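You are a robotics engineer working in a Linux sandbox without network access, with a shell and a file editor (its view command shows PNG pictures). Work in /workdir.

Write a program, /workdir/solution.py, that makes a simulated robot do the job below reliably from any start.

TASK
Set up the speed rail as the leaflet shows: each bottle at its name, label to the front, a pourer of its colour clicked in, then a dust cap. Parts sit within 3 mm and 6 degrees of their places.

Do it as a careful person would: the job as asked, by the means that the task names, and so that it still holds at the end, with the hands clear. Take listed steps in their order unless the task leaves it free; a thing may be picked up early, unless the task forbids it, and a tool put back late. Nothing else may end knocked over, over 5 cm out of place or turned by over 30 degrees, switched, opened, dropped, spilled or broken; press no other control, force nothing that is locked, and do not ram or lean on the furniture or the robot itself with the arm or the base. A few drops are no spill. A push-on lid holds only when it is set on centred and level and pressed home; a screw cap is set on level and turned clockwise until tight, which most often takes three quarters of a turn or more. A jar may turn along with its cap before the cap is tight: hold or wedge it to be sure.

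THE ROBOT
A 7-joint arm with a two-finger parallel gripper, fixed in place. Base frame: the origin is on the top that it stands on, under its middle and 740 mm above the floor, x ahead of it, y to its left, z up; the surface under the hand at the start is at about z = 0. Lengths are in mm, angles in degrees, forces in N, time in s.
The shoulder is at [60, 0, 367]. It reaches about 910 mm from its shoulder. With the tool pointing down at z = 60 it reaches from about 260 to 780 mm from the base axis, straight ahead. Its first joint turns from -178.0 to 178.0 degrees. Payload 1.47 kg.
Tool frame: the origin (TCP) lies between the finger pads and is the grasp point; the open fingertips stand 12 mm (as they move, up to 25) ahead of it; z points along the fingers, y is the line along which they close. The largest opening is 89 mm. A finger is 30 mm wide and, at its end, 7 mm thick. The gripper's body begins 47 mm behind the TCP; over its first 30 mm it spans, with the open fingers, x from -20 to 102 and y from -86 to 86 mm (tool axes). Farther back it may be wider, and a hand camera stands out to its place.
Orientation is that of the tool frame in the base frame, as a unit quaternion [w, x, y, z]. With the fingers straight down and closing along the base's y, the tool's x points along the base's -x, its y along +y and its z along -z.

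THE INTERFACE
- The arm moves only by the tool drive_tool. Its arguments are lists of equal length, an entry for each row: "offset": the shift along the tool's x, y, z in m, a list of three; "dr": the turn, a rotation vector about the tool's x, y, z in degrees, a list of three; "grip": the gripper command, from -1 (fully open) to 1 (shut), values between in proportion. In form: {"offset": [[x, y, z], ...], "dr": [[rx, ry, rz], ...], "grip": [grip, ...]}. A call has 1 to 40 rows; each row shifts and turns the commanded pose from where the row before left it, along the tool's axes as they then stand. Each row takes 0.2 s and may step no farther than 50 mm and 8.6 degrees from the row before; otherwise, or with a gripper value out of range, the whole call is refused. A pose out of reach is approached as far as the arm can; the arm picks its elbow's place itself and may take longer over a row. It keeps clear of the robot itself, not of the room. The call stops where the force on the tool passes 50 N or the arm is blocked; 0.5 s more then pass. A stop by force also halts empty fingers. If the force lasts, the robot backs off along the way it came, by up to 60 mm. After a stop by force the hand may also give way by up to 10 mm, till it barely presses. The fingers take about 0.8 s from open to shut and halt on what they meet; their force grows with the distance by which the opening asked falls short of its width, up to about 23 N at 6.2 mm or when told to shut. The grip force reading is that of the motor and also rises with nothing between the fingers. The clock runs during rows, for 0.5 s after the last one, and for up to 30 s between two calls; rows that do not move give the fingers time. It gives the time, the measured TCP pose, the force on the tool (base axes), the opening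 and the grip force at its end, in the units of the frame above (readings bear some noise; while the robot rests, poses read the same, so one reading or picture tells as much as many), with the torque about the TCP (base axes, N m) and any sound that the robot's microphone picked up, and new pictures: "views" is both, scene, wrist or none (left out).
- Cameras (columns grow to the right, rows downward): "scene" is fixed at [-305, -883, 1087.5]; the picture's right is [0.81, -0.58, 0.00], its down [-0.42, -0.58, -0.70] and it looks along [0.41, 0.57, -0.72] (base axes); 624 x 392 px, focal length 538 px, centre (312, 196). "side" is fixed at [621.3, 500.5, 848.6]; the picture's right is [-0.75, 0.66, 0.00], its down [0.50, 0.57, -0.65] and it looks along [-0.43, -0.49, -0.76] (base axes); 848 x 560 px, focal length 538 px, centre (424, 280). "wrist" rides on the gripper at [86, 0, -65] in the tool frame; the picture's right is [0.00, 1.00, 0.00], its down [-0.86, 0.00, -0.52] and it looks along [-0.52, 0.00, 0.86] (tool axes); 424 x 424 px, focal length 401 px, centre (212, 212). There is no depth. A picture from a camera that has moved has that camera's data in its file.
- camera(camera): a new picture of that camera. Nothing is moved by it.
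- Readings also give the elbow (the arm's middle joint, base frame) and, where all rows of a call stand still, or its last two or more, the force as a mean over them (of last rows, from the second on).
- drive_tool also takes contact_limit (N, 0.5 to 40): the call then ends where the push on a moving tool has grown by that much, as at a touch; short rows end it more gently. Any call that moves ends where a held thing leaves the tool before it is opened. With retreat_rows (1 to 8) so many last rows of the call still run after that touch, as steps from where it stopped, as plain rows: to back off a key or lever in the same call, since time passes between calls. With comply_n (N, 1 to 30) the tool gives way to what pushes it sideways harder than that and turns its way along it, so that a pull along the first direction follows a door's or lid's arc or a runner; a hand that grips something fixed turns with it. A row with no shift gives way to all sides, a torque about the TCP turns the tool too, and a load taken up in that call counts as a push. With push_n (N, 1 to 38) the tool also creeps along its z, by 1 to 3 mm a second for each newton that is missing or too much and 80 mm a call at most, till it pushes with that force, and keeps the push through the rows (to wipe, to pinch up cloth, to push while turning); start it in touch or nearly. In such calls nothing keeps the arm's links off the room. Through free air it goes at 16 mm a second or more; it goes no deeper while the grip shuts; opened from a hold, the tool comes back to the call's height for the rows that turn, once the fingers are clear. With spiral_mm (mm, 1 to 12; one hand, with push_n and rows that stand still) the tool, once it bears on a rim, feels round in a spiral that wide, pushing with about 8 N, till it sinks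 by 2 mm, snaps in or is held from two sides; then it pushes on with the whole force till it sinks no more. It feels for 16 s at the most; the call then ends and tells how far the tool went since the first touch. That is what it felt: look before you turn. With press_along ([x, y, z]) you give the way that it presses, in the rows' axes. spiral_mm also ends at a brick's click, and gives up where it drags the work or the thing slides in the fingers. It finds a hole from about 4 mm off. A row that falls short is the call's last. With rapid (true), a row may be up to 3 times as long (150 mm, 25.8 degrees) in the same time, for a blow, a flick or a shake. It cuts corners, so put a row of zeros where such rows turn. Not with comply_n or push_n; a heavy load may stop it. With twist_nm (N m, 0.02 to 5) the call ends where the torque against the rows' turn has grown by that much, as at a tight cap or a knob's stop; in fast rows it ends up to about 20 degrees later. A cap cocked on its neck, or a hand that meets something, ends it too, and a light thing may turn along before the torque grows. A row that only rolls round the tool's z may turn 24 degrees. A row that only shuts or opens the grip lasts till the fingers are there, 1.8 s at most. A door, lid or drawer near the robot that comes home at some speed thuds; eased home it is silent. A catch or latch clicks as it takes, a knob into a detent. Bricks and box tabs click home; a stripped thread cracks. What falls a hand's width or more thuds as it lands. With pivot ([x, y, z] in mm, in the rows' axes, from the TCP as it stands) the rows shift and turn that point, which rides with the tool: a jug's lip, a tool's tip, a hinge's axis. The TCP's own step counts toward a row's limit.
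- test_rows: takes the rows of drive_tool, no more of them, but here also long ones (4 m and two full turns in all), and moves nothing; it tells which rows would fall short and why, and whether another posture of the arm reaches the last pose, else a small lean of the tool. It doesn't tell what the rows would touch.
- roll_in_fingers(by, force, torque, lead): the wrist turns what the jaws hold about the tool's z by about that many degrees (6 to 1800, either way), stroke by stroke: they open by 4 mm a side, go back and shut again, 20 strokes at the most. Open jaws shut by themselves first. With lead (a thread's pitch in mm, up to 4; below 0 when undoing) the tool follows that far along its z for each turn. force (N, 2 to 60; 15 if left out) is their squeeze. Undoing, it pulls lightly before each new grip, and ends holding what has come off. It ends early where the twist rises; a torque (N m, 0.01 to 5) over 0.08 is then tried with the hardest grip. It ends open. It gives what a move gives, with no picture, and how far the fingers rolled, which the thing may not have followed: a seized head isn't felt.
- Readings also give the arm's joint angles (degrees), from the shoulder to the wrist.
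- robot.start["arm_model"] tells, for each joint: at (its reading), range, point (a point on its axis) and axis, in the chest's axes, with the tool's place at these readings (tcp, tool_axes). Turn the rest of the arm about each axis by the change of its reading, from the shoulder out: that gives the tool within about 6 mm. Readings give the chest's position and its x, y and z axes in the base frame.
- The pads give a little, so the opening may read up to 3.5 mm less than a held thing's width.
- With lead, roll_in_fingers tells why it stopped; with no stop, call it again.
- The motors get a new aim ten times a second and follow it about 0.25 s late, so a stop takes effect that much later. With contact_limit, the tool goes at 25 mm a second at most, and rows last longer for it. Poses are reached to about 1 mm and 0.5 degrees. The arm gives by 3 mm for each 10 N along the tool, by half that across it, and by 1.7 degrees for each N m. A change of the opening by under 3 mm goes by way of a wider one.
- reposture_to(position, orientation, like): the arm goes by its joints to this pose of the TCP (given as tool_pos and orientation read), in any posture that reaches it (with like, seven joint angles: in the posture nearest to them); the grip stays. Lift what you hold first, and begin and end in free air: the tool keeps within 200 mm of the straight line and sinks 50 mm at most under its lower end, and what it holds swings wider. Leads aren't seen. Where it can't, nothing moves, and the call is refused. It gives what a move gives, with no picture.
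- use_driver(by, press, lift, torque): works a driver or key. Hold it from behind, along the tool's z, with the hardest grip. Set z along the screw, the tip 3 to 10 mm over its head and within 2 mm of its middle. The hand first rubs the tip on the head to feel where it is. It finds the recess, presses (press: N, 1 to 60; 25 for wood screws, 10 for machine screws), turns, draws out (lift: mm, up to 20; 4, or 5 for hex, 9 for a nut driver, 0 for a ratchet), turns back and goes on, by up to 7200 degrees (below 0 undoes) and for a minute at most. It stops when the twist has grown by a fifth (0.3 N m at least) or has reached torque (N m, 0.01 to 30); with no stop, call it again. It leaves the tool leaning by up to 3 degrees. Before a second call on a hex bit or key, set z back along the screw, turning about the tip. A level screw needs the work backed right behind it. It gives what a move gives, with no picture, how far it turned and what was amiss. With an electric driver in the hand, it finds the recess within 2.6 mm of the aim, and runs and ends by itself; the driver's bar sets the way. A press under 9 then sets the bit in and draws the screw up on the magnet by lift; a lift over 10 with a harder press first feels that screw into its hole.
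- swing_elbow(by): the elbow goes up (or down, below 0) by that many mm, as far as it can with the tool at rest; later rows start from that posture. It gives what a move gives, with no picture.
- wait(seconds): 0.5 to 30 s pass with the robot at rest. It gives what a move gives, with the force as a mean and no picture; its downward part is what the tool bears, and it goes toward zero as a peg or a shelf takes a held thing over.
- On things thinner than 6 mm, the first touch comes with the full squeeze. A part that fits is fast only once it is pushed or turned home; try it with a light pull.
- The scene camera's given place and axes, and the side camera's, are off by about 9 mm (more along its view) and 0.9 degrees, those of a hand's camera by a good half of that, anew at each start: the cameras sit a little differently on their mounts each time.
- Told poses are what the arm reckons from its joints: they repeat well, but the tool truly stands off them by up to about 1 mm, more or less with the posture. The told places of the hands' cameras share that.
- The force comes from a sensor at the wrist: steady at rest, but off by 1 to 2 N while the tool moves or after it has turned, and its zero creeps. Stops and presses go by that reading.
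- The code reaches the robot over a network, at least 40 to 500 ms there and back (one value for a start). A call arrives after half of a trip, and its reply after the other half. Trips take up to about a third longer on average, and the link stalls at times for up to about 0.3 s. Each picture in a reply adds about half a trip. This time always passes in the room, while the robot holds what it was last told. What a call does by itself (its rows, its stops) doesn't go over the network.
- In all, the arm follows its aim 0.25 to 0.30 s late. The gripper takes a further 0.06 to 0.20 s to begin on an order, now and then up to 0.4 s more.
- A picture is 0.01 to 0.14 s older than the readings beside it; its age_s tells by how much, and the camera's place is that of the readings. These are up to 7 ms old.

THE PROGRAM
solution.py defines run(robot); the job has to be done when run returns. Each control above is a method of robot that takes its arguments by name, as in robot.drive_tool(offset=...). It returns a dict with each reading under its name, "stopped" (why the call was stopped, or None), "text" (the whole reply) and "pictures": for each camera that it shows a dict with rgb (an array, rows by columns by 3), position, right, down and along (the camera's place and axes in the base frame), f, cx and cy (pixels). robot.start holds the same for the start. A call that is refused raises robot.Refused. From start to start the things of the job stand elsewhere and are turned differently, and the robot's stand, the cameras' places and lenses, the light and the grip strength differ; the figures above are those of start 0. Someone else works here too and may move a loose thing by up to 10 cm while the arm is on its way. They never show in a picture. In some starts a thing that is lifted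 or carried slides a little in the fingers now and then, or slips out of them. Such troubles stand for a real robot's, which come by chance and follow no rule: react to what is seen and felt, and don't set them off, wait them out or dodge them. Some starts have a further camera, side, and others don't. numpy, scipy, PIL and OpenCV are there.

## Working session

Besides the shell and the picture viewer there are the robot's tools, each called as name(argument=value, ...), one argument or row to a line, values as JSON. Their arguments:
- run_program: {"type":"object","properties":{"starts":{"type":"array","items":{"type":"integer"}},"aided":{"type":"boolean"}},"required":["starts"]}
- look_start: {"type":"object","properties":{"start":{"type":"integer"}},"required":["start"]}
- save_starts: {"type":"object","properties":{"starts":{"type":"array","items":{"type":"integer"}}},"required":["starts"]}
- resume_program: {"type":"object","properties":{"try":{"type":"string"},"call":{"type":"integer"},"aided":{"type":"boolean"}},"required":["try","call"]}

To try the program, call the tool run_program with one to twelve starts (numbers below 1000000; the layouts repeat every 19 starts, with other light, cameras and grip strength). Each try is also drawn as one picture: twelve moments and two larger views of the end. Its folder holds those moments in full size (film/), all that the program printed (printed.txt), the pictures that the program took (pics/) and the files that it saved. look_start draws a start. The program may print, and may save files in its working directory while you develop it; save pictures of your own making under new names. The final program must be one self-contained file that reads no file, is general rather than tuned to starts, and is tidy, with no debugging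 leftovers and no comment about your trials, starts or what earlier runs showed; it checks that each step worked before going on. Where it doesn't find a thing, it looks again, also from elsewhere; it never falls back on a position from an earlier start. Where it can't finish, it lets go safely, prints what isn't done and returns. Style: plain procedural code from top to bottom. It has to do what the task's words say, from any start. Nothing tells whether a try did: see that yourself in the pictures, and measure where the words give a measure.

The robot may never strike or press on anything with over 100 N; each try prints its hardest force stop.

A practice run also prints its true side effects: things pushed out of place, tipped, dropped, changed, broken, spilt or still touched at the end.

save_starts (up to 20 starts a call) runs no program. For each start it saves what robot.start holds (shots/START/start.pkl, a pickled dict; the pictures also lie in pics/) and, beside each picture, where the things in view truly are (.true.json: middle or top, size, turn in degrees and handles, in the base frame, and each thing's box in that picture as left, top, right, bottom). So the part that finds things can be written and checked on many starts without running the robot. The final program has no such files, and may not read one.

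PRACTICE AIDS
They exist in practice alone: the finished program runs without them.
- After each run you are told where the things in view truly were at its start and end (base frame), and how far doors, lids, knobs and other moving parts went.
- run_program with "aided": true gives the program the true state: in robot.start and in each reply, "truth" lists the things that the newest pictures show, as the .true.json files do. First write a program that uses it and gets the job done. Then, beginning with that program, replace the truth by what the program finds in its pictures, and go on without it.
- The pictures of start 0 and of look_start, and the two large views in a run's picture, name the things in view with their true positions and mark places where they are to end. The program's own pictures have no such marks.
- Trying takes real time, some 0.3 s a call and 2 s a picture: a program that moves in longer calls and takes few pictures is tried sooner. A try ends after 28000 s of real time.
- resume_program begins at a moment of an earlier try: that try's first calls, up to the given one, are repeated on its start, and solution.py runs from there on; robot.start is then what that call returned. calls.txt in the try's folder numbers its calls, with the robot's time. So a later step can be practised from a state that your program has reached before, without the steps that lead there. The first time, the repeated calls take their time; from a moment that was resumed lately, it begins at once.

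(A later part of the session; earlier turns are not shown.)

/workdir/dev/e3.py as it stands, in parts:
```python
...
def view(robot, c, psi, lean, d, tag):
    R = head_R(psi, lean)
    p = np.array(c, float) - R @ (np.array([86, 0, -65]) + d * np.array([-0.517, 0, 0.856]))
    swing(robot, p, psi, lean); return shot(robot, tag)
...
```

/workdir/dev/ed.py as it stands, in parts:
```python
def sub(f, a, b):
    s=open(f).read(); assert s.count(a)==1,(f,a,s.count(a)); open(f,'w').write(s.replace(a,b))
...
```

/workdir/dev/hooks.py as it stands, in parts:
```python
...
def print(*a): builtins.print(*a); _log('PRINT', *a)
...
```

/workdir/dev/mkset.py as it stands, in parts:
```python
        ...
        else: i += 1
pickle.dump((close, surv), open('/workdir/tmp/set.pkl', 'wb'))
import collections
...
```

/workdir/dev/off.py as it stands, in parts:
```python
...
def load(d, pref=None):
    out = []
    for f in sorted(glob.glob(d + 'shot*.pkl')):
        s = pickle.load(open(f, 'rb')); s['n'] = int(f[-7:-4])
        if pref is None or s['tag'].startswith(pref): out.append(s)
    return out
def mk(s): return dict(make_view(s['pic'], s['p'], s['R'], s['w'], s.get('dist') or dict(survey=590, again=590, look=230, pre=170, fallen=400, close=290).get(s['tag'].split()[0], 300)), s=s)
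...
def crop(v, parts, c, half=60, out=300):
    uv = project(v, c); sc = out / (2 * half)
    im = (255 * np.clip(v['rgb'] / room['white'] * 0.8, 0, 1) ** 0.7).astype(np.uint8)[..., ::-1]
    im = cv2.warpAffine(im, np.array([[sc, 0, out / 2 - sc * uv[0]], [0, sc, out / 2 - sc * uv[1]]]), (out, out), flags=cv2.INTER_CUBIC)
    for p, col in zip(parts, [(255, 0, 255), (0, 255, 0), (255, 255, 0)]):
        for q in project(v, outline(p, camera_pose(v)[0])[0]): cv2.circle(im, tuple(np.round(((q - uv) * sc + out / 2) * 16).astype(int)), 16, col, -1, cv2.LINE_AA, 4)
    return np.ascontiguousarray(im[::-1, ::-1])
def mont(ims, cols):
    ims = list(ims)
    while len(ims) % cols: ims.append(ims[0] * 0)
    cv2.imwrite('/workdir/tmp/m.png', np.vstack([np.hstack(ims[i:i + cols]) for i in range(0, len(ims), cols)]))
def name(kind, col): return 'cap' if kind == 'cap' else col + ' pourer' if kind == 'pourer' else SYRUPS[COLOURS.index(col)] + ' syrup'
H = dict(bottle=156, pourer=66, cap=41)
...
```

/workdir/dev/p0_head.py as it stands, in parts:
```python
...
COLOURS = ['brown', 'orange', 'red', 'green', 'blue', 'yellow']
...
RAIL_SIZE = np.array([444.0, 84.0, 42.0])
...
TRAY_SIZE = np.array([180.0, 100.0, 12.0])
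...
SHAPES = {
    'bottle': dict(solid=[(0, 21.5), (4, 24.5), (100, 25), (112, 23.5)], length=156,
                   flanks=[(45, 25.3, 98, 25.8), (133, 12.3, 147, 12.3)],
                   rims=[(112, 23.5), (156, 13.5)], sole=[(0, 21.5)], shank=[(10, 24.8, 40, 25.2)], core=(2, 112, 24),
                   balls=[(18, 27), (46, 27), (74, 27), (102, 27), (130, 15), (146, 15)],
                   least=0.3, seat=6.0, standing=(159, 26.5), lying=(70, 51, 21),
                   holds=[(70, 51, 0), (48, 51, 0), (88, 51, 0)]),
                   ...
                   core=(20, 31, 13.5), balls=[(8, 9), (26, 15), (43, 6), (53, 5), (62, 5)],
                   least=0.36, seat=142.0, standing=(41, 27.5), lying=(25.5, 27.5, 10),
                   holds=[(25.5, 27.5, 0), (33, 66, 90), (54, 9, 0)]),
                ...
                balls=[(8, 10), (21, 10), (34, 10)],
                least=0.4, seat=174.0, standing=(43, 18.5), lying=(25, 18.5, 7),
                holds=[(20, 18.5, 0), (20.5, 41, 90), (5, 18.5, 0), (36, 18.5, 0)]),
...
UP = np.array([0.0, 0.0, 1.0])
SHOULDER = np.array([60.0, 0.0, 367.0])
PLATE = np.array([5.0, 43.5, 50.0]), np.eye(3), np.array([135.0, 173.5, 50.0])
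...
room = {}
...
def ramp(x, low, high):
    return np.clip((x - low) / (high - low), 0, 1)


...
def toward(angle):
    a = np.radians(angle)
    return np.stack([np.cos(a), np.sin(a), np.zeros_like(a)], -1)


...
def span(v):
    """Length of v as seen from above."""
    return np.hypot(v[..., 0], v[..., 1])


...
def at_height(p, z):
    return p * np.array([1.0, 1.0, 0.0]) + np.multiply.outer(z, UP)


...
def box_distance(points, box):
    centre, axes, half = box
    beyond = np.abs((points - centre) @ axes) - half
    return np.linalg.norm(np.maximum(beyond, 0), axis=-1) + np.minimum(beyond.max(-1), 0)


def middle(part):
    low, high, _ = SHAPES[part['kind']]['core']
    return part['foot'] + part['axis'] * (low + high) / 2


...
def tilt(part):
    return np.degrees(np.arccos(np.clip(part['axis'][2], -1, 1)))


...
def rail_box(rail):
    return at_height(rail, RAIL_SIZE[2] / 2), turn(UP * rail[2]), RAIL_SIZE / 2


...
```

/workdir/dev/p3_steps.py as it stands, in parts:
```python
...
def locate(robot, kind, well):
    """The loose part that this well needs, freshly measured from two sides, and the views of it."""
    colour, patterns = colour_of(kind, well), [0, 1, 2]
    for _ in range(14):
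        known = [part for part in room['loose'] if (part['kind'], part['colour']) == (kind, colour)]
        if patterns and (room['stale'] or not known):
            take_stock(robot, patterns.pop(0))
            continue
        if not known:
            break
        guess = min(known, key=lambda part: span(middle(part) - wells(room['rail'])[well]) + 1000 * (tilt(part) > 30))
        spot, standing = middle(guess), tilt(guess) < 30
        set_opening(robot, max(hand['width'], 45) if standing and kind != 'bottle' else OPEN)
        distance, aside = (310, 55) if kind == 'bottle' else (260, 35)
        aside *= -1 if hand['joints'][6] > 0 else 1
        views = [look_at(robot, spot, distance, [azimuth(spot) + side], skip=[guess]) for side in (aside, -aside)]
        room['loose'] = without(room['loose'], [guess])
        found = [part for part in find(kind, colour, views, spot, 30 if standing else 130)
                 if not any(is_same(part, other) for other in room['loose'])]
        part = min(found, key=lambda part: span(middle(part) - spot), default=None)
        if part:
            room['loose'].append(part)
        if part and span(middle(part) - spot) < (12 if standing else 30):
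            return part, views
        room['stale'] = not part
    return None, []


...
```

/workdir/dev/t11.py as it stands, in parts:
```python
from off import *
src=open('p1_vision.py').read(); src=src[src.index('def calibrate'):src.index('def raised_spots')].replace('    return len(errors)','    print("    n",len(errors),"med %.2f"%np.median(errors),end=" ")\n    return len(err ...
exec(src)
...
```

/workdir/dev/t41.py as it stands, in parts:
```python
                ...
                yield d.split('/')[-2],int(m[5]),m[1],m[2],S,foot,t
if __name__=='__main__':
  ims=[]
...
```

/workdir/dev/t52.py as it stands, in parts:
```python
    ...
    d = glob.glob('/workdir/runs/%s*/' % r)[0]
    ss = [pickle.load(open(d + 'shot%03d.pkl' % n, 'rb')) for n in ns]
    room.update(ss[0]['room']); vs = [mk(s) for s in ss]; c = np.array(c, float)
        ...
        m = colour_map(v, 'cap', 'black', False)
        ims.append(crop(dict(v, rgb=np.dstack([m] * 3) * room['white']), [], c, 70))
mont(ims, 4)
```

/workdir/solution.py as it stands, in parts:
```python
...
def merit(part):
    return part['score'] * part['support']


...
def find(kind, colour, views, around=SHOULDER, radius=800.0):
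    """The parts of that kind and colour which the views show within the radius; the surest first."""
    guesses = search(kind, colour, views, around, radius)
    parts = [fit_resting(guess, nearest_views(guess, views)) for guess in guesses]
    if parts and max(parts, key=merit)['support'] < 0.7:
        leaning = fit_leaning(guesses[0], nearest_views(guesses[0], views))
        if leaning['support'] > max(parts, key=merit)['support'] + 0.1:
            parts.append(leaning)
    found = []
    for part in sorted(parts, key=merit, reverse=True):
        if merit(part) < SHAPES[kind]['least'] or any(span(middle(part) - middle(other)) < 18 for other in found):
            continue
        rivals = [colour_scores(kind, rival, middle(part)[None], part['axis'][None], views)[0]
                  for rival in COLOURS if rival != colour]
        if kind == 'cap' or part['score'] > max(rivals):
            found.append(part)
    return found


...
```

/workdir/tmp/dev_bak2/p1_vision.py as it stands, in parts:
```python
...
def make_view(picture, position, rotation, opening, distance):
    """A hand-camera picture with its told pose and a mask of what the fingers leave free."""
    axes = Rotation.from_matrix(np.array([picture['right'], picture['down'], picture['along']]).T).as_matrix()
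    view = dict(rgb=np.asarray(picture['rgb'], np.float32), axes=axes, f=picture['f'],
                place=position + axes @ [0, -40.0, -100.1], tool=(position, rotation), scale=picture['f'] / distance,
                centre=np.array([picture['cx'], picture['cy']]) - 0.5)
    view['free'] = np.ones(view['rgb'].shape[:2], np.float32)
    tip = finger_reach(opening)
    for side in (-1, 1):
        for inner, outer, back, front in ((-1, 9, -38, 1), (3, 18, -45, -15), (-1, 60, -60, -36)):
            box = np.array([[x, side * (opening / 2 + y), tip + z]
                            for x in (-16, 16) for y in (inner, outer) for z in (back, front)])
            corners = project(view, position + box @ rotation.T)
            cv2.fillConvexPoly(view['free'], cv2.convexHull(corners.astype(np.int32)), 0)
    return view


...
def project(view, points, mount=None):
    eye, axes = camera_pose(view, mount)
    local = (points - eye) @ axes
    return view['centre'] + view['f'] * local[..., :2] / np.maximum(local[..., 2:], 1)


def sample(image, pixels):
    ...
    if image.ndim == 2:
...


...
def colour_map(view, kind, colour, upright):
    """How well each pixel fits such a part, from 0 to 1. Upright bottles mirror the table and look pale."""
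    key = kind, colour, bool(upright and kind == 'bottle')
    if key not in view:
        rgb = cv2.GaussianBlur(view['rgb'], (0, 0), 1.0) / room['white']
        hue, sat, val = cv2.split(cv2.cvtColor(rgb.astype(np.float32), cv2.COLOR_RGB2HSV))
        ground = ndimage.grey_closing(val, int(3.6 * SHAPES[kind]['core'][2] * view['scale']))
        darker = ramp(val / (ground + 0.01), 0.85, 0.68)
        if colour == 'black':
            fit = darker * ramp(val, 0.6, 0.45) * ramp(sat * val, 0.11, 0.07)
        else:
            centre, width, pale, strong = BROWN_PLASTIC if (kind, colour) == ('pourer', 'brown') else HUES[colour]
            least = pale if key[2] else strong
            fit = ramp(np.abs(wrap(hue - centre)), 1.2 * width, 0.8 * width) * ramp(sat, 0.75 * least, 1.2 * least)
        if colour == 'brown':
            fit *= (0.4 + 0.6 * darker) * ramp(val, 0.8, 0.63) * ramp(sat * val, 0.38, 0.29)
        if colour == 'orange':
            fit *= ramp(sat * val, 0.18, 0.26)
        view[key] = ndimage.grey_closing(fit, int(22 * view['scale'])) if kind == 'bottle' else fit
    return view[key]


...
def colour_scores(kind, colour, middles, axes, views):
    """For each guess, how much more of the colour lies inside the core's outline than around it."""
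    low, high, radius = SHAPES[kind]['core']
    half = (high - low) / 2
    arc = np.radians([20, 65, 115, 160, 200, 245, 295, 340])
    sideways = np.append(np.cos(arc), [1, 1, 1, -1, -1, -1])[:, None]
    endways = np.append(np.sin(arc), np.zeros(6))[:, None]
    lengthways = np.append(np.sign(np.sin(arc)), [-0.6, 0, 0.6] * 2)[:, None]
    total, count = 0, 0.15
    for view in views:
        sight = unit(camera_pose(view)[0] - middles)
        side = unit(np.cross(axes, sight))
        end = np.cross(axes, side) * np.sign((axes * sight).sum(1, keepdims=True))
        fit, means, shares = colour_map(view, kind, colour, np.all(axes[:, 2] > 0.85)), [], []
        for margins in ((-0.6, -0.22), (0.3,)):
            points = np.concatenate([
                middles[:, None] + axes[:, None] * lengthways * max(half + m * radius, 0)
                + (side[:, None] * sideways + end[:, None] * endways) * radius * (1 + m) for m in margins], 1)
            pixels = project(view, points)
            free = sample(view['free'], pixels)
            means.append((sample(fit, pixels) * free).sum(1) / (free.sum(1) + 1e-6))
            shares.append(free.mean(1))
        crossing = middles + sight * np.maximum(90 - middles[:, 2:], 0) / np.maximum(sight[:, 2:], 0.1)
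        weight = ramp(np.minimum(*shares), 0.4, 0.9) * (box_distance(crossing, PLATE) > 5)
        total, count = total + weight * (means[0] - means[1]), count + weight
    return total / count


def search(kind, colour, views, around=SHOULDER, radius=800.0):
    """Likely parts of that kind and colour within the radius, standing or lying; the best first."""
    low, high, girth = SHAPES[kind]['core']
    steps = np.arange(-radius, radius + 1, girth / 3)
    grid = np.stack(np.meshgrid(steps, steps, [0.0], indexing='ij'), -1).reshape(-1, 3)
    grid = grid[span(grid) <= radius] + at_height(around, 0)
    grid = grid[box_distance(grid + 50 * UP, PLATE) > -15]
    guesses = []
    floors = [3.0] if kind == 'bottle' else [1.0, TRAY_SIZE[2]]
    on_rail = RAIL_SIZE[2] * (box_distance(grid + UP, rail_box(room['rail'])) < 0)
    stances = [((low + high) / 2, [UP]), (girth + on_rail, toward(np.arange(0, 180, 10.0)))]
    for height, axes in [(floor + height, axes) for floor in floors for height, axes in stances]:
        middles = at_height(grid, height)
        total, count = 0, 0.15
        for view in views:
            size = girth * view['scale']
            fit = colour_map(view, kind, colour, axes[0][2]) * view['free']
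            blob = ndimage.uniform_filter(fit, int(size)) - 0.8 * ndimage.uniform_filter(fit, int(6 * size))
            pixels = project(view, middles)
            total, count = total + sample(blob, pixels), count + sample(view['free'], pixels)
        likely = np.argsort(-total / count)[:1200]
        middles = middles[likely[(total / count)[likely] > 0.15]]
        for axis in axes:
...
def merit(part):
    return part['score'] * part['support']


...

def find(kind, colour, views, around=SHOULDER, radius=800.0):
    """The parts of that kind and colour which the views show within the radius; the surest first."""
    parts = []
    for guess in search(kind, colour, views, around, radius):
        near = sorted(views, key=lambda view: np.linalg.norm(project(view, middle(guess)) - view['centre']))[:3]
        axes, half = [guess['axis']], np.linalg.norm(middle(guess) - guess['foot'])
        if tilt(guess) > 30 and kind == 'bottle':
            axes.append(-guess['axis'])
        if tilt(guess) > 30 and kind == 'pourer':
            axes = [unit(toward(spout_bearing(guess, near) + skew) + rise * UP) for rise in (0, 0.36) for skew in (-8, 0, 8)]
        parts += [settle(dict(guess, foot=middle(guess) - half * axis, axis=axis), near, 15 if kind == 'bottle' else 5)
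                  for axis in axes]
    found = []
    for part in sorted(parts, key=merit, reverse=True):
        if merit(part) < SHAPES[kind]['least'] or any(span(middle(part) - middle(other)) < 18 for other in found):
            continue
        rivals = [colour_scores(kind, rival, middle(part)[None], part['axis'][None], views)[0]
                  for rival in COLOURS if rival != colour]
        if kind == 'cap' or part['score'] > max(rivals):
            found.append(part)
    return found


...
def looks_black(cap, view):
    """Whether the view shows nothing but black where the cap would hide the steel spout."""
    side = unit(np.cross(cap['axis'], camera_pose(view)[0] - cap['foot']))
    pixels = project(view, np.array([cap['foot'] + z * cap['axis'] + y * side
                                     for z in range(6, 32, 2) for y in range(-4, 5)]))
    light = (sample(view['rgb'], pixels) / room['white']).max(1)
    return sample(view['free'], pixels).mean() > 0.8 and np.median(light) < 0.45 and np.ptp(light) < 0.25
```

```bash
cd /workdir/dev; cp -r /workdir/dev /workdir/tmp/dev_bak3; cat > ev.py <<'E'
import os; os.environ['OMP_NUM_THREADS'] = os.environ['OPENBLAS_NUM_THREADS'] = '1'
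from off import *
import off, inspect, multiprocessing as mp
cv2.setNumThreads(1)
close, surv = pickle.load(open('/workdir/tmp/set.pkl', 'rb'))
def shots(d, ns): return [pickle.load(open(d + 'shot%03d.pkl' % n, 'rb')) for n in ns]
def centre_of(p): return p['foot'] + p['axis'] * H[p['kind']] / 2
def one_close(c):
    d, ns, g, t = c; S = shots(d, ns); room.update(trays=[]); room.update(S[0]['room']); V = [mk(s) for s in S]
    extra = [[g]] if len(inspect.signature(find).parameters) > 5 else []
    f = find(g['kind'], g['colour'], V, middle(g), 30 if tilt(g) < 30 else 130, *extra)
    return min(f, key=lambda p: span(middle(p) - middle(g)), default=None), f
def one_survey(a):
    (d, ns, T, k), sorts = a; S = shots(d, ns); room.update(trays=[]); room.update(shots(d, [k])[0]['room']); V = [mk(s) for s in S]
    if ns[0] < 9: room['seated'] = {}
    return {s: find(*s, V) for s in sorts if any(t[:2] == s for t in T)}
def tag(d, ns): return '%s:%d' % (d.split('/')[-2], ns[0])
if __name__ == '__main__':
    kinds = sys.argv[2:]; ims = []
    if sys.argv[1] == 'close':
        C = [c for c in close if c[2]['kind'] in kinds]
        R = mp.Pool(2).map(one_close, C); st = {}
        for (d, ns, g, t), (p, f) in zip(C, R):
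            e = np.linalg.norm(centre_of(p) - t[2]) if p and t else 0
            if p: st.setdefault((g['kind'], tilt(p) > 30), []).append([merit(p), p['score'], p['support'], e])
            if p is None or e > 3.5 or p['support'] < 0.6:
                print(tag(d, ns), g['colour'], g['kind'], 'truth', t and (t[2], t[3]), p and 't%.0f %.2f/%.2f e%.1f' % (tilt(p), p['score'], p['support'], e))
                S = shots(d, ns); room.update(S[0]['room']); ims += [crop(mk(s), [p] if p else [], middle(g), 110 if g['kind'] == 'bottle' else 70, 200) for s in S]
        for k, a in sorted(st.items()): a = np.array(a); print(k, len(a), 'min', a.min(0), 'p5', np.percentile(a, 5, axis=0), 'med', np.median(a, 0))
        if ims: mont(ims, 8)
    else:
        sorts = [(k, c) for k in kinds for c in (['black'] if k == 'cap' else COLOURS)]
        C = [c for c in surv if any(t[0] in kinds and (t[3] > 20 or c[1][0] < 9) for t in c[2])]
        R = mp.Pool(2).map(one_survey, [(c, sorts) for c in C]); pickle.dump((C, R), open('/workdir/tmp/sv.pkl', 'wb'))
        n = dict(stand=0, lying=0, miss_stand=0, miss_lying=0, false=0)
        for (d, ns, T, k), r in zip(C, R):
            for s, f in r.items():
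                TT = [t for t in T if t[:2] == s]
                for t in TT:
                    w = 'lying' if t[3] > 20 else 'stand'; n[w] += 1
                    if not any(span(centre_of(p) - t[2]) < (15 if s[0] == 'cap' else 50) for p in f[:len(TT) + (s[0] == 'cap') * 9]): n['miss_' + w] += 1; print('MISS', tag(d, ns), s[1], t[2], t[3])
                for p in f[:9 if s[0] == 'cap' else 1]:
                    if not any(span(centre_of(p) - t[2]) < 50 for t in TT): n['false'] += 1; print('FALSE', tag(d, ns), s[1], np.round(middle(p)), 't%.0f %.2f/%.2f' % (tilt(p), p['score'], p['support']))
        print(len(C), n)
E
time python ev.py close cap; time python ev.py survey cap | tail -70
```

```text
022_start50:405 black cap truth (array([ 323., -193.,    9.]), 89) None
024_start53:297 black cap truth None None
024_start53:323 black cap truth None None
024_start53:333 black cap truth None None
024_start56:313 black cap truth None None
024_start56:339 black cap truth (array([364., 474.,  33.]), 0) None
024_start56:349 black cap truth (array([364., 474.,  33.]), 0) None
024_start56:359 black cap truth (array([331., 500.,  33.]), 0) None
024_start56:369 black cap truth (array([364., 474.,  33.]), 0) None
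024_start56:384 black cap truth (array([364., 474.,  33.]), 0) None
024_start56:394 black cap truth (array([331., 500.,  33.]), 0) None
024_start56:404 black cap truth (array([364., 474.,  33.]), 0) None
024_start56:422 black cap truth (array([364., 474.,  33.]), 0) None
024_start56:432 black cap truth (array([331., 500.,  33.]), 0) None
024_start56:442 black cap truth (array([364., 474.,  33.]), 0) None
024_start56:460 black cap truth (array([364., 474.,  33.]), 0) None
024_start56:470 black cap truth (array([331., 500.,  33.]), 0) None
024_start56:480 black cap truth (array([364., 474.,  33.]), 0) None
024_start56:496 black cap truth (array([364., 474.,  33.]), 0) None
024_start56:506 black cap truth (array([331., 500.,  33.]), 0) None
024_start56:516 black cap truth (array([364., 474.,  33.]), 0) None
024_start56:532 black cap truth (array([364., 474.,  33.]), 0) None
024_start56:542 black cap truth (array([331., 500.,  33.]), 0) None
024_start56:552 black cap truth (array([364., 474.,  33.]), 0) None
024_start56:570 black cap truth (array([364., 474.,  33.]), 0) None
024_start56:580 black cap truth (array([331., 500.,  33.]), 0) None
024_start56:590 black cap truth (array([364., 474.,  33.]), 0) None
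024_start56:602 black cap truth (array([364., 474.,  33.]), 0) None
024_start56:612 black cap truth (array([331., 500.,  33.]), 0) None
024_start56:622 black cap truth (array([364., 474.,  33.]), 0) None
024_start58:274 black cap truth (array([285., 197.,   9.]), 90) t90 0.71/0.96 e130.7
024_start58:298 black cap truth (array([285., 197.,   9.]), 90) t131 0.62/0.73 e133.9
024_start58:318 black cap truth (array([285., 197.,   9.]), 90) None
024_start58:344 black cap truth (array([285., 197.,   9.]), 90) None
024_start59:242 black cap truth None None
024_start59:257 black cap truth (array([355., 253.,   9.]), 90) None
024_start59:279 black cap truth (array([355., 253.,   9.]), 90) None
024_start59:319 black cap truth None None
024_start59:329 black cap truth (array([355., 253.,   9.]), 90) None
024_start59:347 black cap truth (array([355., 253.,   9.]), 90) None
('cap', np.False_) 136 min [0.46 0.49 0.91 0.14] p5 [0.72 0.77 0.93 0.32] med [0.81 0.83 0.97 1.  ]
('cap', np.True_) 50 min [0.45 0.5  0.7  0.59] p5 [0.5  0.58 0.86 0.78] med [0.67 0.71 0.93 1.29]
MISS 017_start19:135 black [588. 147.   9.] 90
MISS 017_start19:158 black [588. 147.   9.] 90
MISS 017_start19:181 black [588. 147.   9.] 90
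MISS 017_start48:142 black [456. 119.  22.] 150
MISS 017_start48:196 black [456. 119.  22.] 150
FALSE 017_start48:196 black [ 92. 756.  32.] t63 0.62/0.70
MISS 022_start50:407 black [ 323. -193.    9.] 89
FALSE 022_start51:170 black [ 91. 702.  33.] t0 0.63/0.67
FALSE 022_start52:295 black [256. 704.  10.] t90 0.64/0.64
FALSE 022_start52:311 black [250. 699.  21.] t90 0.55/0.74
MISS 022_start52:327 black [ 272. -204.   63.] 0
MISS 024_start53:182 black [302. 642.   9.] 90
MISS 024_start56:76 black [ 198. -347.   17.] 118
MISS 024_start56:76 black [ 212. -371.   10.] 90
MISS 024_start56:101 black [ 198. -347.   17.] 118
MISS 024_start56:101 black [ 212. -371.   10.] 90
MISS 024_start56:111 black [ 198. -347.   17.] 118
MISS 024_start56:111 black [ 212. -371.   10.] 90
MISS 024_start56:119 black [ 212. -371.   10.] 90
MISS 024_start56:263 black [ 198. -347.   17.] 118
MISS 024_start56:279 black [ 198. -347.   17.] 118
MISS 024_start56:287 black [ 198. -347.   17.] 118
MISS 024_start56:287 black [ 212. -371.   10.] 90
MISS 024_start56:287 black [364. 474.  33.] 0
MISS 024_start56:295 black [ 212. -371.   10.] 90
MISS 024_start56:376 black [282. -72.   9.] 89
MISS 024_start56:386 black [282. -72.   9.] 89
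MISS 024_start56:386 black [364. 474.  33.] 0
MISS 024_start56:396 black [282. -72.   9.] 89
MISS 024_start56:396 black [ 212. -371.   10.] 90
MISS 024_start56:414 black [282. -72.   9.] 89
MISS 024_start56:424 black [282. -72.   9.] 89
MISS 024_start56:424 black [364. 474.  33.] 0
MISS 024_start56:434 black [282. -72.   9.] 89
MISS 024_start56:452 black [282. -72.   9.] 89
MISS 024_start56:462 black [282. -72.   9.] 89
MISS 024_start56:462 black [364. 474.  33.] 0
MISS 024_start56:472 black [282. -72.   9.] 89
MISS 024_start56:488 black [282. -72.   9.] 89
MISS 024_start56:498 black [ 485. -501.    9.] 89
MISS 024_start56:498 black [282. -72.   9.] 89
MISS 024_start56:498 black [364. 474.  33.] 0
MISS 024_start56:508 black [282. -72.   9.] 89
MISS 024_start56:524 black [282. -72.   9.] 89
MISS 024_start56:534 black [282. -72.   9.] 89
MISS 024_start56:534 black [364. 474.  33.] 0
MISS 024_start56:544 black [282. -72.   9.] 89
MISS 024_start56:562 black [282. -72.   9.] 89
MISS 024_start56:572 black [282. -72.   9.] 89
MISS 024_start56:572 black [364. 474.  33.] 0
MISS 024_start56:582 black [282. -72.   9.] 89
MISS 024_start58:234 black [285. 197.   9.] 90
MISS 024_start58:250 black [285. 197.   9.] 90
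MISS 024_start58:276 black [285. 197.   9.] 90
MISS 024_start58:302 black [285. 197.   9.] 90
MISS 024_start59:281 black [355. 253.   9.] 90
MISS 024_start59:295 black [355. 253.   9.] 90
MISS 024_start59:303 black [355. 253.   9.] 90
MISS 024_start59:311 black [355. 253.   9.] 90
FALSE 024_start59:311 black [ 92. 795.  46.] t60 0.66/0.70
123 {'stand': 380, 'lying': 166, 'miss_stand': 8, 'miss_lying': 47, 'false': 5}
real	1m11.200s
user	1m59.221s
sys	0m3.954s

real	3m50.518s
user	7m17.522s
sys	0m4.802s
```

```bash
cd /workdir/dev; cat ed.py; python - <<'E'
from ed import *
import re
s = open('p1_vision.py').read()
a = s.index("        fit, means, shares = colour_map(")
b = s.index("    return total / count\n\n\ndef search")
s = s[:a] + """        pixels = project(view, np.array([
            middles[:, None] + axes[:, None] * lengthways * max(half + margin * radius, 0)
            + (side[:, None] * sideways + end[:, None] * endways) * radius * (1 + margin)
            for margin in (-0.6, -0.22, 0.3)]))
        fits = sample(colour_map(view, kind, colour, np.all(axes[:, 2] > 0.85)), pixels)
        contrast, free = np.clip(fits[:2] - fits[2], -1, 1).mean(0), sample(view['free'], pixels[2])
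        crossing = middles + sight * np.maximum(90 - middles[:, 2:], 0) / np.maximum(sight[:, 2:], 0.1)
        weight = ramp(free.mean(1), 0.4, 0.9) * (box_distance(crossing, PLATE) > 5)
        total, count = total + weight * (contrast * free).sum(1) / (free.sum(1) + 1e-6), count + weight
""" + s[b:]
s = s.replace("fit = darker * ramp(val, 0.6, 0.45) * ramp(sat * val, 0.11, 0.07)", "fit = darker * ramp(sat * val, 0.11, 0.07) * np.clip(3 * np.log(0.65 / (val + 0.02)), 0, 6)")
open('p1_vision.py', 'w').write(s)
E
sed -i "s/np.dstack(\[m\] \* 3)/np.dstack([m \/ 5] * 3)/" t52.py; python t52.py | sed 's/np.float32//g'; time python ev.py close cap
```

```text
def sub(f, a, b):
    s=open(f).read(); assert s.count(a)==1,(f,a,s.count(a)); open(f,'w').write(s.replace(a,b))
def between(f, a, b, new):
    s=open(f).read(); i=s.index(a); j=s.index(b,i) if b else len(s); open(f,'w').write(s[:i]+new+s[j:])
024_start58 40 [([284.0, 196.0, 10.0], 90, (0.83)), ([281.0, 203.0, 21.0], 90, (0.72)), ([275.0, 200.0, 22.0], 0, (0.61)), ([294.0, 209.0, 22.0], 0, (0.54)), ([278.0, 203.0, 32.0], 0, (0.53))]
    [([285.0, 197.0, 9.0], 89, (0.79), (0.84)), ([282.0, 205.0, 23.0], 90, (0.7), (0.34)), ([277.0, 202.0, 18.0], 0, (0.5), (0.32)), ([293.0, 208.0, 18.0], 0, (0.6), (0.39)), ([278.0, 202.0, 33.0], 0, (0.52), (0.24))]
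  guess [([285.0, 197.0, 9.0], 90, (0.79), (0.85))]
024_start58 40 [([284.0, 196.0, 10.0], 90, (0.83)), ([275.0, 200.0, 21.0], 90, (0.72)), ([275.0, 200.0, 22.0], 0, (0.59)), ([294.0, 209.0, 22.0], 0, (0.55)), ([278.0, 203.0, 32.0], 0, (0.54)), ([294.0, 209.0, 21.0], 90, (0.48))]
    [([285.0, 197.0, 10.0], 89, (0.79), (0.84)), ([275.0, 199.0, 21.0], 90, (0.64), (0.3)), ([278.0, 202.0, 19.0], 0, (0.48), (0.33)), ([294.0, 208.0, 18.0], 0, (0.55), (0.4)), ([280.0, 203.0, 35.0], 0, (0.44), (0.25)), ([297.0, 206.0, 20.0], 90, (0.24), (0.25))]
  guess [([287.0, 198.0, 8.0], 106, (0.74), (0.54))]
024_start59 40 [([354.0, 256.0, 10.0], 90, (0.85)), ([358.0, 265.0, 21.0], 90, (0.81)), ([367.0, 259.0, 22.0], 0, (0.35))]
    [([355.0, 255.0, 9.0], 90, (0.86), (0.75)), ([357.0, 259.0, 20.0], 91, (0.79), (0.5)), ([367.0, 257.0, 23.0], 0, (0.28), (0.45))]
  guess [([354.0, 254.0, 10.0], 91, (0.73), (0.94))]
024_start56 39 [([357.0, 465.0, 10.0], 90, (0.76)), ([363.0, 465.0, 21.0], 90, (0.74)), ([367.0, 478.0, 22.0], 0, (0.61)), ([367.0, 474.0, 32.0], 0, (0.53)), ([373.0, 484.0, 21.0], 90, (0.41)), ([376.0, 474.0, 10.0], 90, (0.38))]
    [([360.0, 464.0, 10.0], 91, (0.71), (0.28)), ([364.0, 471.0, 21.0], 89, (0.56), (0.48)), ([364.0, 475.0, 33.0], 0, (0.5), (0.93)), ([364.0, 475.0, 34.0], 0, (0.5), (0.94)), ([377.0, 481.0, 21.0], 89, (0.4), (0.3)), ([375.0, 477.0, 11.0], 91, (0.39), (0.32))]
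  guess [([364.0, 475.0, 34.0], 0, (0.5), (0.94))]
024_start56 35 [([333.0, 490.0, 21.0], 90, (0.68)), ([333.0, 503.0, 22.0], 0, (0.65)), ([326.0, 487.0, 10.0], 90, (0.61)), ([329.0, 499.0, 32.0], 0, (0.51)), ([342.0, 503.0, 10.0], 90, (0.46)), ([342.0, 509.0, 21.0], 90, (0.45))]
    [([333.0, 489.0, 21.0], 90, (0.63), (0.44)), ([331.0, 500.0, 29.0], 0, (0.48), (0.58)), ([331.0, 491.0, 11.0], 90, (0.46), (0.34)), ([331.0, 500.0, 33.0], 0, (0.47), (0.96)), ([340.0, 503.0, 12.0], 91, (0.45), (0.33)), ([343.0, 508.0, 21.0], 90, (0.45), (0.27))]
  guess [([331.0, 500.0, 33.0], 0, (0.47), (0.96))]
024_start53:297 black cap truth None None
024_start53:323 black cap truth None None
024_start53:333 black cap truth None None
024_start56:303 black cap truth (array([ 198., -347.,   17.]), 118) t90 0.74/0.56 e6.7
024_start56:313 black cap truth None None
024_start56:602 black cap truth (array([364., 474.,  33.]), 0) t59 0.83/0.53 e28.7
024_start59:242 black cap truth None None
024_start59:319 black cap truth None None
('cap', np.False_) 160 min [0.41 0.43 0.91 0.14] p5 [0.43 0.45 0.93 0.36] med [0.89 0.93 0.96 0.94]
('cap', np.True_) 58 min [0.41 0.61 0.53 0.47] p5 [0.63 0.75 0.8  0.69] med [0.85 0.93 0.93 1.29]
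real	1m16.883s
user	2m14.533s
sys	0m2.367s
```

```bash
cd /workdir/dev; time python ev.py survey cap | awk '{k=$1" "substr($2,1,11)" "$4$5$6$7; if(!(k in s)){s[k]=1; print}}' | tail -90
```

```text
FALSE 013_start24:1 black [302. -86.  22.] t90 0.72/0.56
FALSE 014_start42:1 black [347.   5.  22.] t91 0.78/0.53
FALSE 014_start45:81 black [729.  -3.  10.] t90 0.75/0.58
FALSE 014_start45:81 black [253. 700.  21.] t90 0.61/0.69
FALSE 014_start45:81 black [724. -31.  21.] t90 0.72/0.57
FALSE 014_start45:81 black [723. -52.  22.] t90 0.73/0.55
FALSE 014_start45:123 black [726. -28.  10.] t90 0.71/0.64
FALSE 014_start45:123 black [350. 238.  19.] t0 0.78/0.55
FALSE 014_start45:123 black [724.  10.  22.] t90 0.70/0.60
FALSE 014_start45:165 black [729.  -2.  10.] t89 0.76/0.54
MISS 017_start19:135 black [588. 147.   9.] 90
FALSE 017_start42:133 black [469.  34.  32.] t0 0.68/0.62
FALSE 017_start45:1 black [727. -22.  10.] t90 0.73/0.63
FALSE 017_start45:1 black [729.  29.  10.] t90 0.73/0.59
FALSE 017_start45:1 black [728.  -4.  10.] t90 0.72/0.57
MISS 017_start48:142 black [456. 119.  22.] 150
FALSE 022_start51:170 black [ 91. 702.  33.] t0 0.74/0.67
FALSE 022_start52:1 black [241. 699.  21.] t90 0.61/0.68
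FALSE 022_start52:274 black [249. 705.  10.] t90 0.62/0.65
MISS 022_start52:327 black [ 272. -204.   63.] 0
FALSE 022_start52:327 black [255. 704.  10.] t90 0.62/0.64
FALSE 024_start53:126 black [  95. -507.   22.] t0 0.73/0.56
FALSE 024_start53:155 black [  95. -507.   21.] t0 0.76/0.62
MISS 024_start53:182 black [302. 642.   9.] 90
FALSE 024_start53:246 black [368. 189.  21.] t0 0.71/0.56
FALSE 024_start54:218 black [ 730. -281.   21.] t90 0.50/0.86
MISS 024_start56:76 black [ 212. -371.   10.] 90
MISS 024_start56:287 black [364. 474.  33.] 0
MISS 024_start56:396 black [282. -72.   9.] 89
MISS 024_start56:498 black [ 485. -501.    9.] 89
123 {'stand': 380, 'lying': 166, 'miss_stand': 8, 'miss_lying': 20, 'false': 22}
real	3m53.159s
user	7m20.657s
sys	0m5.931s
```

```bash
cd /workdir/dev; cat > t53.py <<'E'
from ev import *
for k in SHAPES: SHAPES[k]['least'] = 0.2
kinds = sys.argv[1:]
sorts = [(k, c) for k in kinds for c in (['black'] if k == 'cap' else COLOURS)]
C = [c for c in surv if any(t[0] in kinds and (t[3] > 20) for t in c[2])]
R = mp.Pool(2).map(one_survey, [(c, sorts) for c in C]); pickle.dump((C, R), open('/workdir/tmp/sv.pkl', 'wb'))
E
cat > t54.py <<'E'
from ev import *
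C, R = pickle.load(open('/workdir/tmp/sv.pkl', 'rb'))
im = np.full((700, 700, 3), 255, np.uint8)
for k in range(11):
    cv2.line(im, (k * 70, 0), (k * 70, 700), (220,) * 3); cv2.line(im, (0, k * 70), (700, k * 70), (220,) * 3)
for (d, ns, T, k), r in zip(C, R):
    for s, f in r.items():
        TT = [t for t in T if t[:2] == s]
        for p in f:
            t = min(TT, key=lambda t: span(centre_of(p) - t[2])); e = span(centre_of(p) - t[2])
            col = (0, 0, 255) if e > 35 else (0, 200, 255) if e > 12 else (0, 160, 0) if t[3] > 20 else (255, 0, 0)
            cv2.circle(im, (int(p['score'] * 700), int(700 - p['support'] * 700)), 3 if e < 35 else 2, col, -1)
cv2.imwrite('/workdir/tmp/m.png', im)
E
time python t53.py cap; python t54.py
```

```text
real	3m5.718s
user	5m52.909s
sys	0m3.671s
```

View /workdir/tmp/m.png

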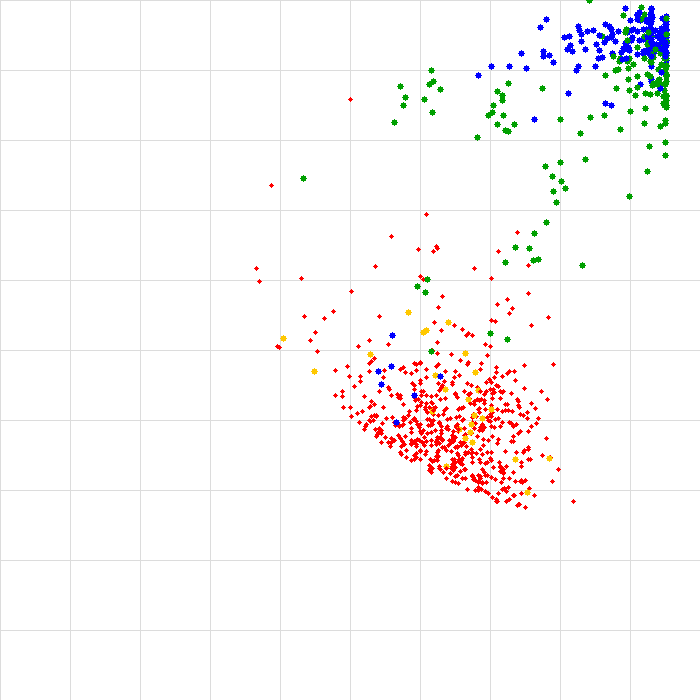

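```bash
cd /workdir/dev; cp p1_vision.py /tmp/new_p1.py; cp ../tmp/dev_bak3/p1_vision.py p1_vision.py; time python ev.py close pourer bottle; cp /tmp/new_p1.py p1_vision.py
```

```text
022_start50:114 blue bottle truth (array([  71., -324.,   78.]), 180) t1 0.86/0.61 e43.9
022_start52:162 green bottle truth (array([194.,   3.,  79.]), 68) t58 0.78/0.58 e7.8
022_start52:172 green bottle truth (array([194.,   3.,  79.]), 68) None
024_start56:109 brown bottle truth (array([287., 282., 120.]), 0) None
024_start56:127 brown bottle truth (array([287., 282., 120.]), 0) None
024_start56:137 brown bottle truth (array([287., 282., 120.]), 0) None
024_start56:147 brown bottle truth (array([287., 282., 120.]), 0) None
024_start56:157 brown bottle truth (array([287., 282., 120.]), 0) None
('bottle', np.False_) 54 min [0.47 0.69 0.61 0.15] p5 [0.6  0.73 0.74 0.26] med [0.72 0.87 0.83 0.83]
('bottle', np.True_) 63 min [0.41 0.61 0.58 0.24] p5 [0.61 0.78 0.74 0.39] med [0.72 0.86 0.84 1.01]
('pourer', np.False_) 113 min [0.48 0.65 0.62 0.  ] p5 [0.62 0.67 0.82 0.  ] med [0.66 0.74 0.92 0.43]
('pourer', np.True_) 154 min [0.62 0.79 0.68 0.  ] p5 [0.65 0.81 0.75 0.  ] med [0.72 0.87 0.85 0.  ]
real	3m1.139s
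user	5m29.112s
sys	0m4.484s
```

```bash
cd /workdir/dev; python - <<'E'
from ed import *
sub('p1_vision.py', "return part['score'] * part['support']", "return part['score'] * part['support'] ** 2")
sub('p0_head.py', "least=0.3,", "least=0.17,")
sub('p0_head.py', "least=0.36,", "least=0.21,")
sub('p0_head.py', "least=0.4,", "least=0.26,")
sub('p1_vision.py', """    floors = [3.0] if kind == 'bottle' else [1.0, TRAY_SIZE[2]]
    on_rail = RAIL_SIZE[2] * (box_distance(grid + UP, rail_box(room['rail'])) < 0)
    stances = [((low + high) / 2, [UP]), (girth + on_rail, toward(np.arange(0, 180, 10.0)))]
    for height, axes in [(floor + height, axes) for floor in floors for height, axes in stances]:
        middles = at_height(grid, height)
""", """    on_rail = RAIL_SIZE[2] * (box_distance(grid + UP, rail_box(room['rail'])) < 0)
    floors = [3 + on_rail, 3] if kind == 'bottle' else [1 + on_rail, TRAY_SIZE[2]]
    stances = [((low + high) / 2, [UP]), (girth, toward(np.arange(0, 180, 10.0)))]
    for floor, (height, axes) in product(floors, stances):
        middles = at_height(grid, floor + height)
""")
sub('p1_vision.py', """def find(kind, colour, views, around=SHOULDER, radius=800.0):""", """def find(kind, colour, views, around=SHOULDER, radius=800.0, hints=()):""")
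sub('p1_vision.py', """    guesses = search(kind, colour, views, around, radius)
""", """    guesses = search(kind, colour, views, around, radius) + list(hints)
""")
sub('p3_steps.py', "30 if standing else 130)", "30 if standing else 130, [guess])")
E
time python ev.py close pourer bottle cap
```

```text
022_start52:172 green bottle truth (array([194.,   3.,  79.]), 68) None
024_start53:297 black cap truth None None
024_start53:323 black cap truth None None
024_start53:333 black cap truth None None
024_start56:303 black cap truth (array([ 198., -347.,   17.]), 118) None
024_start56:313 black cap truth None None
024_start59:242 black cap truth None None
024_start59:319 black cap truth None None
('bottle', np.False_) 58 min [0.33 0.5  0.7  0.11] p5 [0.36 0.52 0.76 0.28] med [0.59 0.86 0.84 0.83]
('bottle', np.True_) 64 min [0.27 0.61 0.67 0.24] p5 [0.46 0.75 0.74 0.4 ] med [0.6  0.86 0.84 1.  ]
('cap', np.False_) 161 min [0.39 0.43 0.91 0.14] p5 [0.42 0.45 0.93 0.37] med [0.85 0.93 0.96 0.96]
('cap', np.True_) 56 min [0.5  0.61 0.81 0.39] p5 [0.56 0.74 0.84 0.67] med [0.81 0.93 0.94 1.3 ]
('pourer', np.False_) 113 min [0.33 0.65 0.7  0.  ] p5 [0.52 0.66 0.82 0.  ] med [0.61 0.74 0.92 0.43]
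('pourer', np.True_) 154 min [0.45 0.79 0.71 0.  ] p5 [0.49 0.81 0.75 0.  ] med [0.62 0.87 0.85 0.  ]
real	4m58.088s
user	9m1.943s
sys	0m7.847s
```

```bash
cd /workdir/dev; sed -i "s/for s in sorts if any(t\[:2\] == s for t in T)}/for s in sorts if any(t[:2] == s and (t[3] > 20 or ns[0] < 9 or s[0] == 'cap') for t in T)}/" ev.py; time python ev.py survey pourer bottle cap | awk '{k=$1" "substr($2,1,11)" "$4$5$6$7; s[k]++; if(s[k]==1){o[++n]=k; l[k]=$0}} END{for(i=1;i<=n;i++) print l[o[i]], "x" s[o[i]]}' | tail -70
```

```text
Still running in the background as job /tmp/bash_jobs.1000/cba4ec004777 (pid 7277).
```

```bash
cd /workdir; grep -v "fit_leaning\|CROSS" runs/024_start58/log.txt | awk '$1>=1120 && $1<=1300' | cut -c1-250; echo;  grep -v "fit_leaning\|CROSS" runs/024_start54/log.txt | grep -B4 "PRINT" | cut -c1-250; echo; grep -v "fit_leaning\|CROSS" runs/024_start53/log.txt | grep -m1 -B5 "PRINT.*get at" | cut -c1-250
```

```text
 1128 c724 parts [brown pourer [283.0, -308.3, 3.3] t0 b0 s0.91/0.92, orange pourer [411.5, 521.4, 6.6] t0 b0 s0.84/0.87, red pourer [425.0, 76.2, 13.8] t89 b99 s0.92/0.78, black cap [280.6, 515.9, 10.9] t0 b0 s0.85/0.95, black cap [392.9, 472.9, 11.
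 1147 c730 locate [, pourer, 2] -> [red pourer [424.9, 77.0, 14.1] t89 b99 s0.90/0.79, [v162, v163]]
 1147 c730 plan_transfer [red pourer [424.9, 77.0, 14.1] t89 b99 s0.90/0.79, 2] -> None
 1147 c730 plan_rearranging [red pourer [424.9, 77.0, 14.1] t89 b99 s0.90/0.79] -> [[[416.4, 128.1, 34.0], h99/l22], 9, 0.0, False]
 1154 c734   refine pick_up [v164] red pourer [425.4, 76.0, 14.1] t89 b99 s0.75/0.97 moved [0.5, -1.0, 0.0]
 1158 c735   ! [415.6, 128.1, 34.9] off 1.5 [29, 28, -3, 136, -44, 28, -31] [0.3, 0.2, 0.3] w 25.6 stopped in row 2: the force on the tool changed by as much as was aske  
 1160 c737 PRINT berry pourer: the fingers did not close on the pourer
 1170 c746 locate [, pourer, 2] -> [red pourer [424.6, 77.8, 14.2] t89 b100 s0.90/0.78, [v165, v166]]
 1170 c746 plan_transfer [red pourer [424.6, 77.8, 14.2] t89 b100 s0.90/0.78, 2] -> None
 1170 c746 plan_rearranging [red pourer [424.6, 77.8, 14.2] t89 b100 s0.90/0.78] -> [[[415.9, 128.8, 34.0], h100/l22], 9, 0.0, False]
 1180 c751   refine pick_up [v167] red pourer [424.7, 77.8, 14.2] t89 b100 s0.75/0.94 moved [0.0, 0.0, 0.0]
 1184 c753 PRINT berry pourer: the fingers did not close on the pourer
 1194 c762 locate [, pourer, 2] -> [red pourer [425.6, 77.7, 13.7] t89 b100 s0.90/0.80, [v168, v169]]
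 1194 c762 plan_transfer [red pourer [425.6, 77.7, 13.7] t89 b100 s0.90/0.80, 2] -> None
 1194 c762 plan_rearranging [red pourer [425.6, 77.7, 13.7] t89 b100 s0.90/0.80] -> [[[416.5, 128.7, 33.4], h100/l22], 9, 0.0, False]
 1205 c767   refine pick_up [v170] red pourer [426.4, 77.0, 13.7] t89 b100 s0.75/0.94 moved [0.8, -0.7, 0.0]
 1208 c768   ! [417.6, 128.8, 38.2] off 4.8 [21, 28, 4, 136, -48, 31, -29] [-0.3, -0.4, 0.1] w 25.2 stopped in row 2: the force on the tool changed by as much as was aske  
 1208 c768 PRINT berry pourer: the hand met something on its way down to the pourer
 1218 c777 locate [, pourer, 2] -> [red pourer [426.0, 78.0, 14.1] t89 b100 s0.90/0.80, [v171, v172]]
 1218 c777 plan_transfer [red pourer [426.0, 78.0, 14.1] t89 b100 s0.90/0.80, 2] -> None
 1218 c777 plan_rearranging [red pourer [426.0, 78.0, 14.1] t89 b100 s0.90/0.80] -> [[[416.7, 129.0, 33.9], h100/l22], 9, 0.0, False]
 1228 c782   refine pick_up [v173] red pourer [426.2, 77.5, 14.1] t89 b100 s0.75/0.96 moved [0.1, -0.6, 0.0]
 1233 c784 PRINT berry pourer: the fingers did not close on the pourer
 1244 c793 locate [, pourer, 2] -> [red pourer [426.0, 77.5, 14.0] t89 b100 s0.90/0.79, [v174, v175]]
 1244 c793 > shove [, red pourer [426.0, 77.5, 14.0] t89 b100 s0.90/0.79]
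 1244 c793 plan_shove [red pourer [426.0, 77.5, 14.0] t89 b100 s0.90/0.79] -> [[414.2, 66.4, 37.2], h-30/l-30, [-29.0, 157.4, 0.0]]
 1277 c813 locate [, pourer, 2] -> [red pourer [396.2, 171.4, 21.2] t105 b20 s0.93/0.78, [v178, v179]]
 1277 c813 plan_transfer [red pourer [396.2, 171.4, 21.2] t105 b20 s0.93/0.78, 2] -> None
 1277 c813 plan_rearranging [red pourer [396.2, 171.4, 21.2] t105 b20 s0.93/0.78] -> [[[419.4, 179.7, 29.5], h176/l-0], 27.5, 12.0, False]
 1290 c820   refine pick_up [v180] red pourer [398.4, 171.3, 21.2] t105 b20 s0.74/0.85 moved [2.3, -0.2, -0.0]
 1296 c823 > set_down [, [112.4, 517.5, 29.6], h170/l0]

  808 c497 plan_transfer [red pourer [334.2, 139.8, 14.3] t90 b-112 s0.90/0.78, 2] -> None
  808 c497 plan_rearranging [red pourer [334.2, 139.8, 14.3] t90 b-112 s0.90/0.78] -> [[[336.9, 106.5, 28.4], h-10/l22], 66, 6.0, False]
  815 c501   refine pick_up [v108] red pourer [334.5, 139.6, 14.3] t90 b-112 s0.87/0.79 moved [0.3, -0.2, 0.0]
  820 c503   ! [345.4, 109.5, 33.0] off 10.2 [19, 25, -2, 143, 20, 31, 7] [9.5, 4.5, 4.7] w 33.5   
  820 c503 PRINT berry pourer: the fingers did not close on the pourer
--
  830 c511 plan_transfer [red pourer [328.4, 131.9, 15.5] t91 b-107 s0.90/0.79, 2] -> None
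  830 c511 plan_rearranging [red pourer [328.4, 131.9, 15.5] t91 b-107 s0.90/0.79] -> [[[333.7, 99.0, 29.1], h-5/l22], 66, 6.0, False]
  837 c515   refine pick_up [v111] red pourer [329.8, 131.0, 15.5] t91 b-107 s0.87/0.71 moved [1.3, -0.9, -0.0]
  842 c517   ! [338.6, 100.6, 34.1] off 7.7 [23, 24, -5, 144, 19, 32, 4] [4.6, 2.2, 11.5] w 35.6   
  842 c517 PRINT berry pourer: the fingers did not close on the pourer
--
  851 c525 plan_transfer [red pourer [331.0, 123.0, 15.8] t90 b-109 s0.90/0.75, 2] -> None
  851 c525 plan_rearranging [red pourer [331.0, 123.0, 15.8] t90 b-109 s0.90/0.75] -> [[[335.6, 90.0, 29.7], h-7/l22], 66, 6.0, False]
  858 c529   refine pick_up [v114] red pourer [332.2, 122.4, 15.8] t90 b-109 s0.87/0.81 moved [1.2, -0.6, -0.0]
  863 c531   ! [340.0, 91.3, 33.6] off 6.5 [26, 25, -10, 143, 22, 34, 2] [3.7, 2.0, 8.9] w 36.0   
  863 c531 PRINT berry pourer: the fingers did not close on the pourer
--
  872 c539 plan_rearranging [red pourer [332.0, 113.1, 13.7] t91 b-111 s0.90/0.74] -> [[[335.4, 80.0, 27.3], h-9/l22], 66, 6.0, False]
  881 c544   refine pick_up [v117] red pourer [331.4, 113.5, 13.7] t91 b-111 s0.87/0.82 moved [-0.5, 0.3, 0.0]
  887 c547 > set_down [, [299.4, 477.4, 26.8], h70/l22]
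  889 c548   ! [343.1, 85.6, 122.5] off 81.9 [11, 6, 0, 146, 9, 47, 12] [0.3, -0.4, 0.5] w 6.8 stopped in row 3: the held thing left the tool; the commanded pose is   
  889 c548 PRINT berry pourer: the pourer slipped out of the fingers
--
 1357 c825   ! [283.1, -211.9, 192.6] off 14.0 [-30, 11, 0, 129, -19, 77, -17] [0.0, 0.4, 0.5] w 27.2 stopped in row 4: the force on the tool changed by as much as was aske  
 1374 c826   ! [279.1, -209.7, 193.0] off 4.6 [-29, 10, 0, 130, -19, 77, -17] [1.6, -1.8, 7.9] w 27.2   
 1375 c827   ! [279.6, -210.0, 192.2] off 13.0 [-29, 11, 0, 130, -19, 77, -17] [0.2, 0.4, -0.2] w 27.2 stopped in row 2: the force on the tool changed by as much as was aske  
 1375 c827 lower_to [, 7, 4] -> False
 1376 c828 PRINT tonic pourer: the pourer does not go in
--
 2282 c1452   ! [283.8, -283.5, 200.4] off 2.7 [-21, 30, -13, 109, -22, 92, -24] [-0.2, 0.4, 0.5] w 18.9 stopped in row 15: the force on the tool changed by as much as was ask  
 2282 c1452 lower_to [, -2, 3] -> True
 2285 c1454 let_go [] -> black cap [260.2, -283.1, 174.4] t0 b29 s0.00/0.93
 2285 c1455 is_seen [, black cap [260.9, -283.8, 174.0] t0 b0 s0.00/0.93, 5] -> True
 2286 c1456 PRINT The speed rail is set up.

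 2704 c1610 locate [, cap, 5] -> [black cap [416.0, 30.7, 9.4] t91 b91 s0.80/0.83, [v374, v375]]
 2708 c1613 plan_transfer [black cap [415.4, 71.7, 8.9] t89 b-89 s0.80/0.83, 5] -> None
 2708 c1613 plan_rearranging [black cap [415.4, 71.7, 8.9] t89 b-89 s0.80/0.83] -> None
 2708 c1613 > shove [, black cap [415.4, 71.7, 8.9] t89 b-89 s0.80/0.83]
 2708 c1613 plan_shove [black cap [415.4, 71.7, 8.9] t89 b-89 s0.80/0.83] -> None
 2708 c1613 PRINT lemon cap: the hand can't get at it
```

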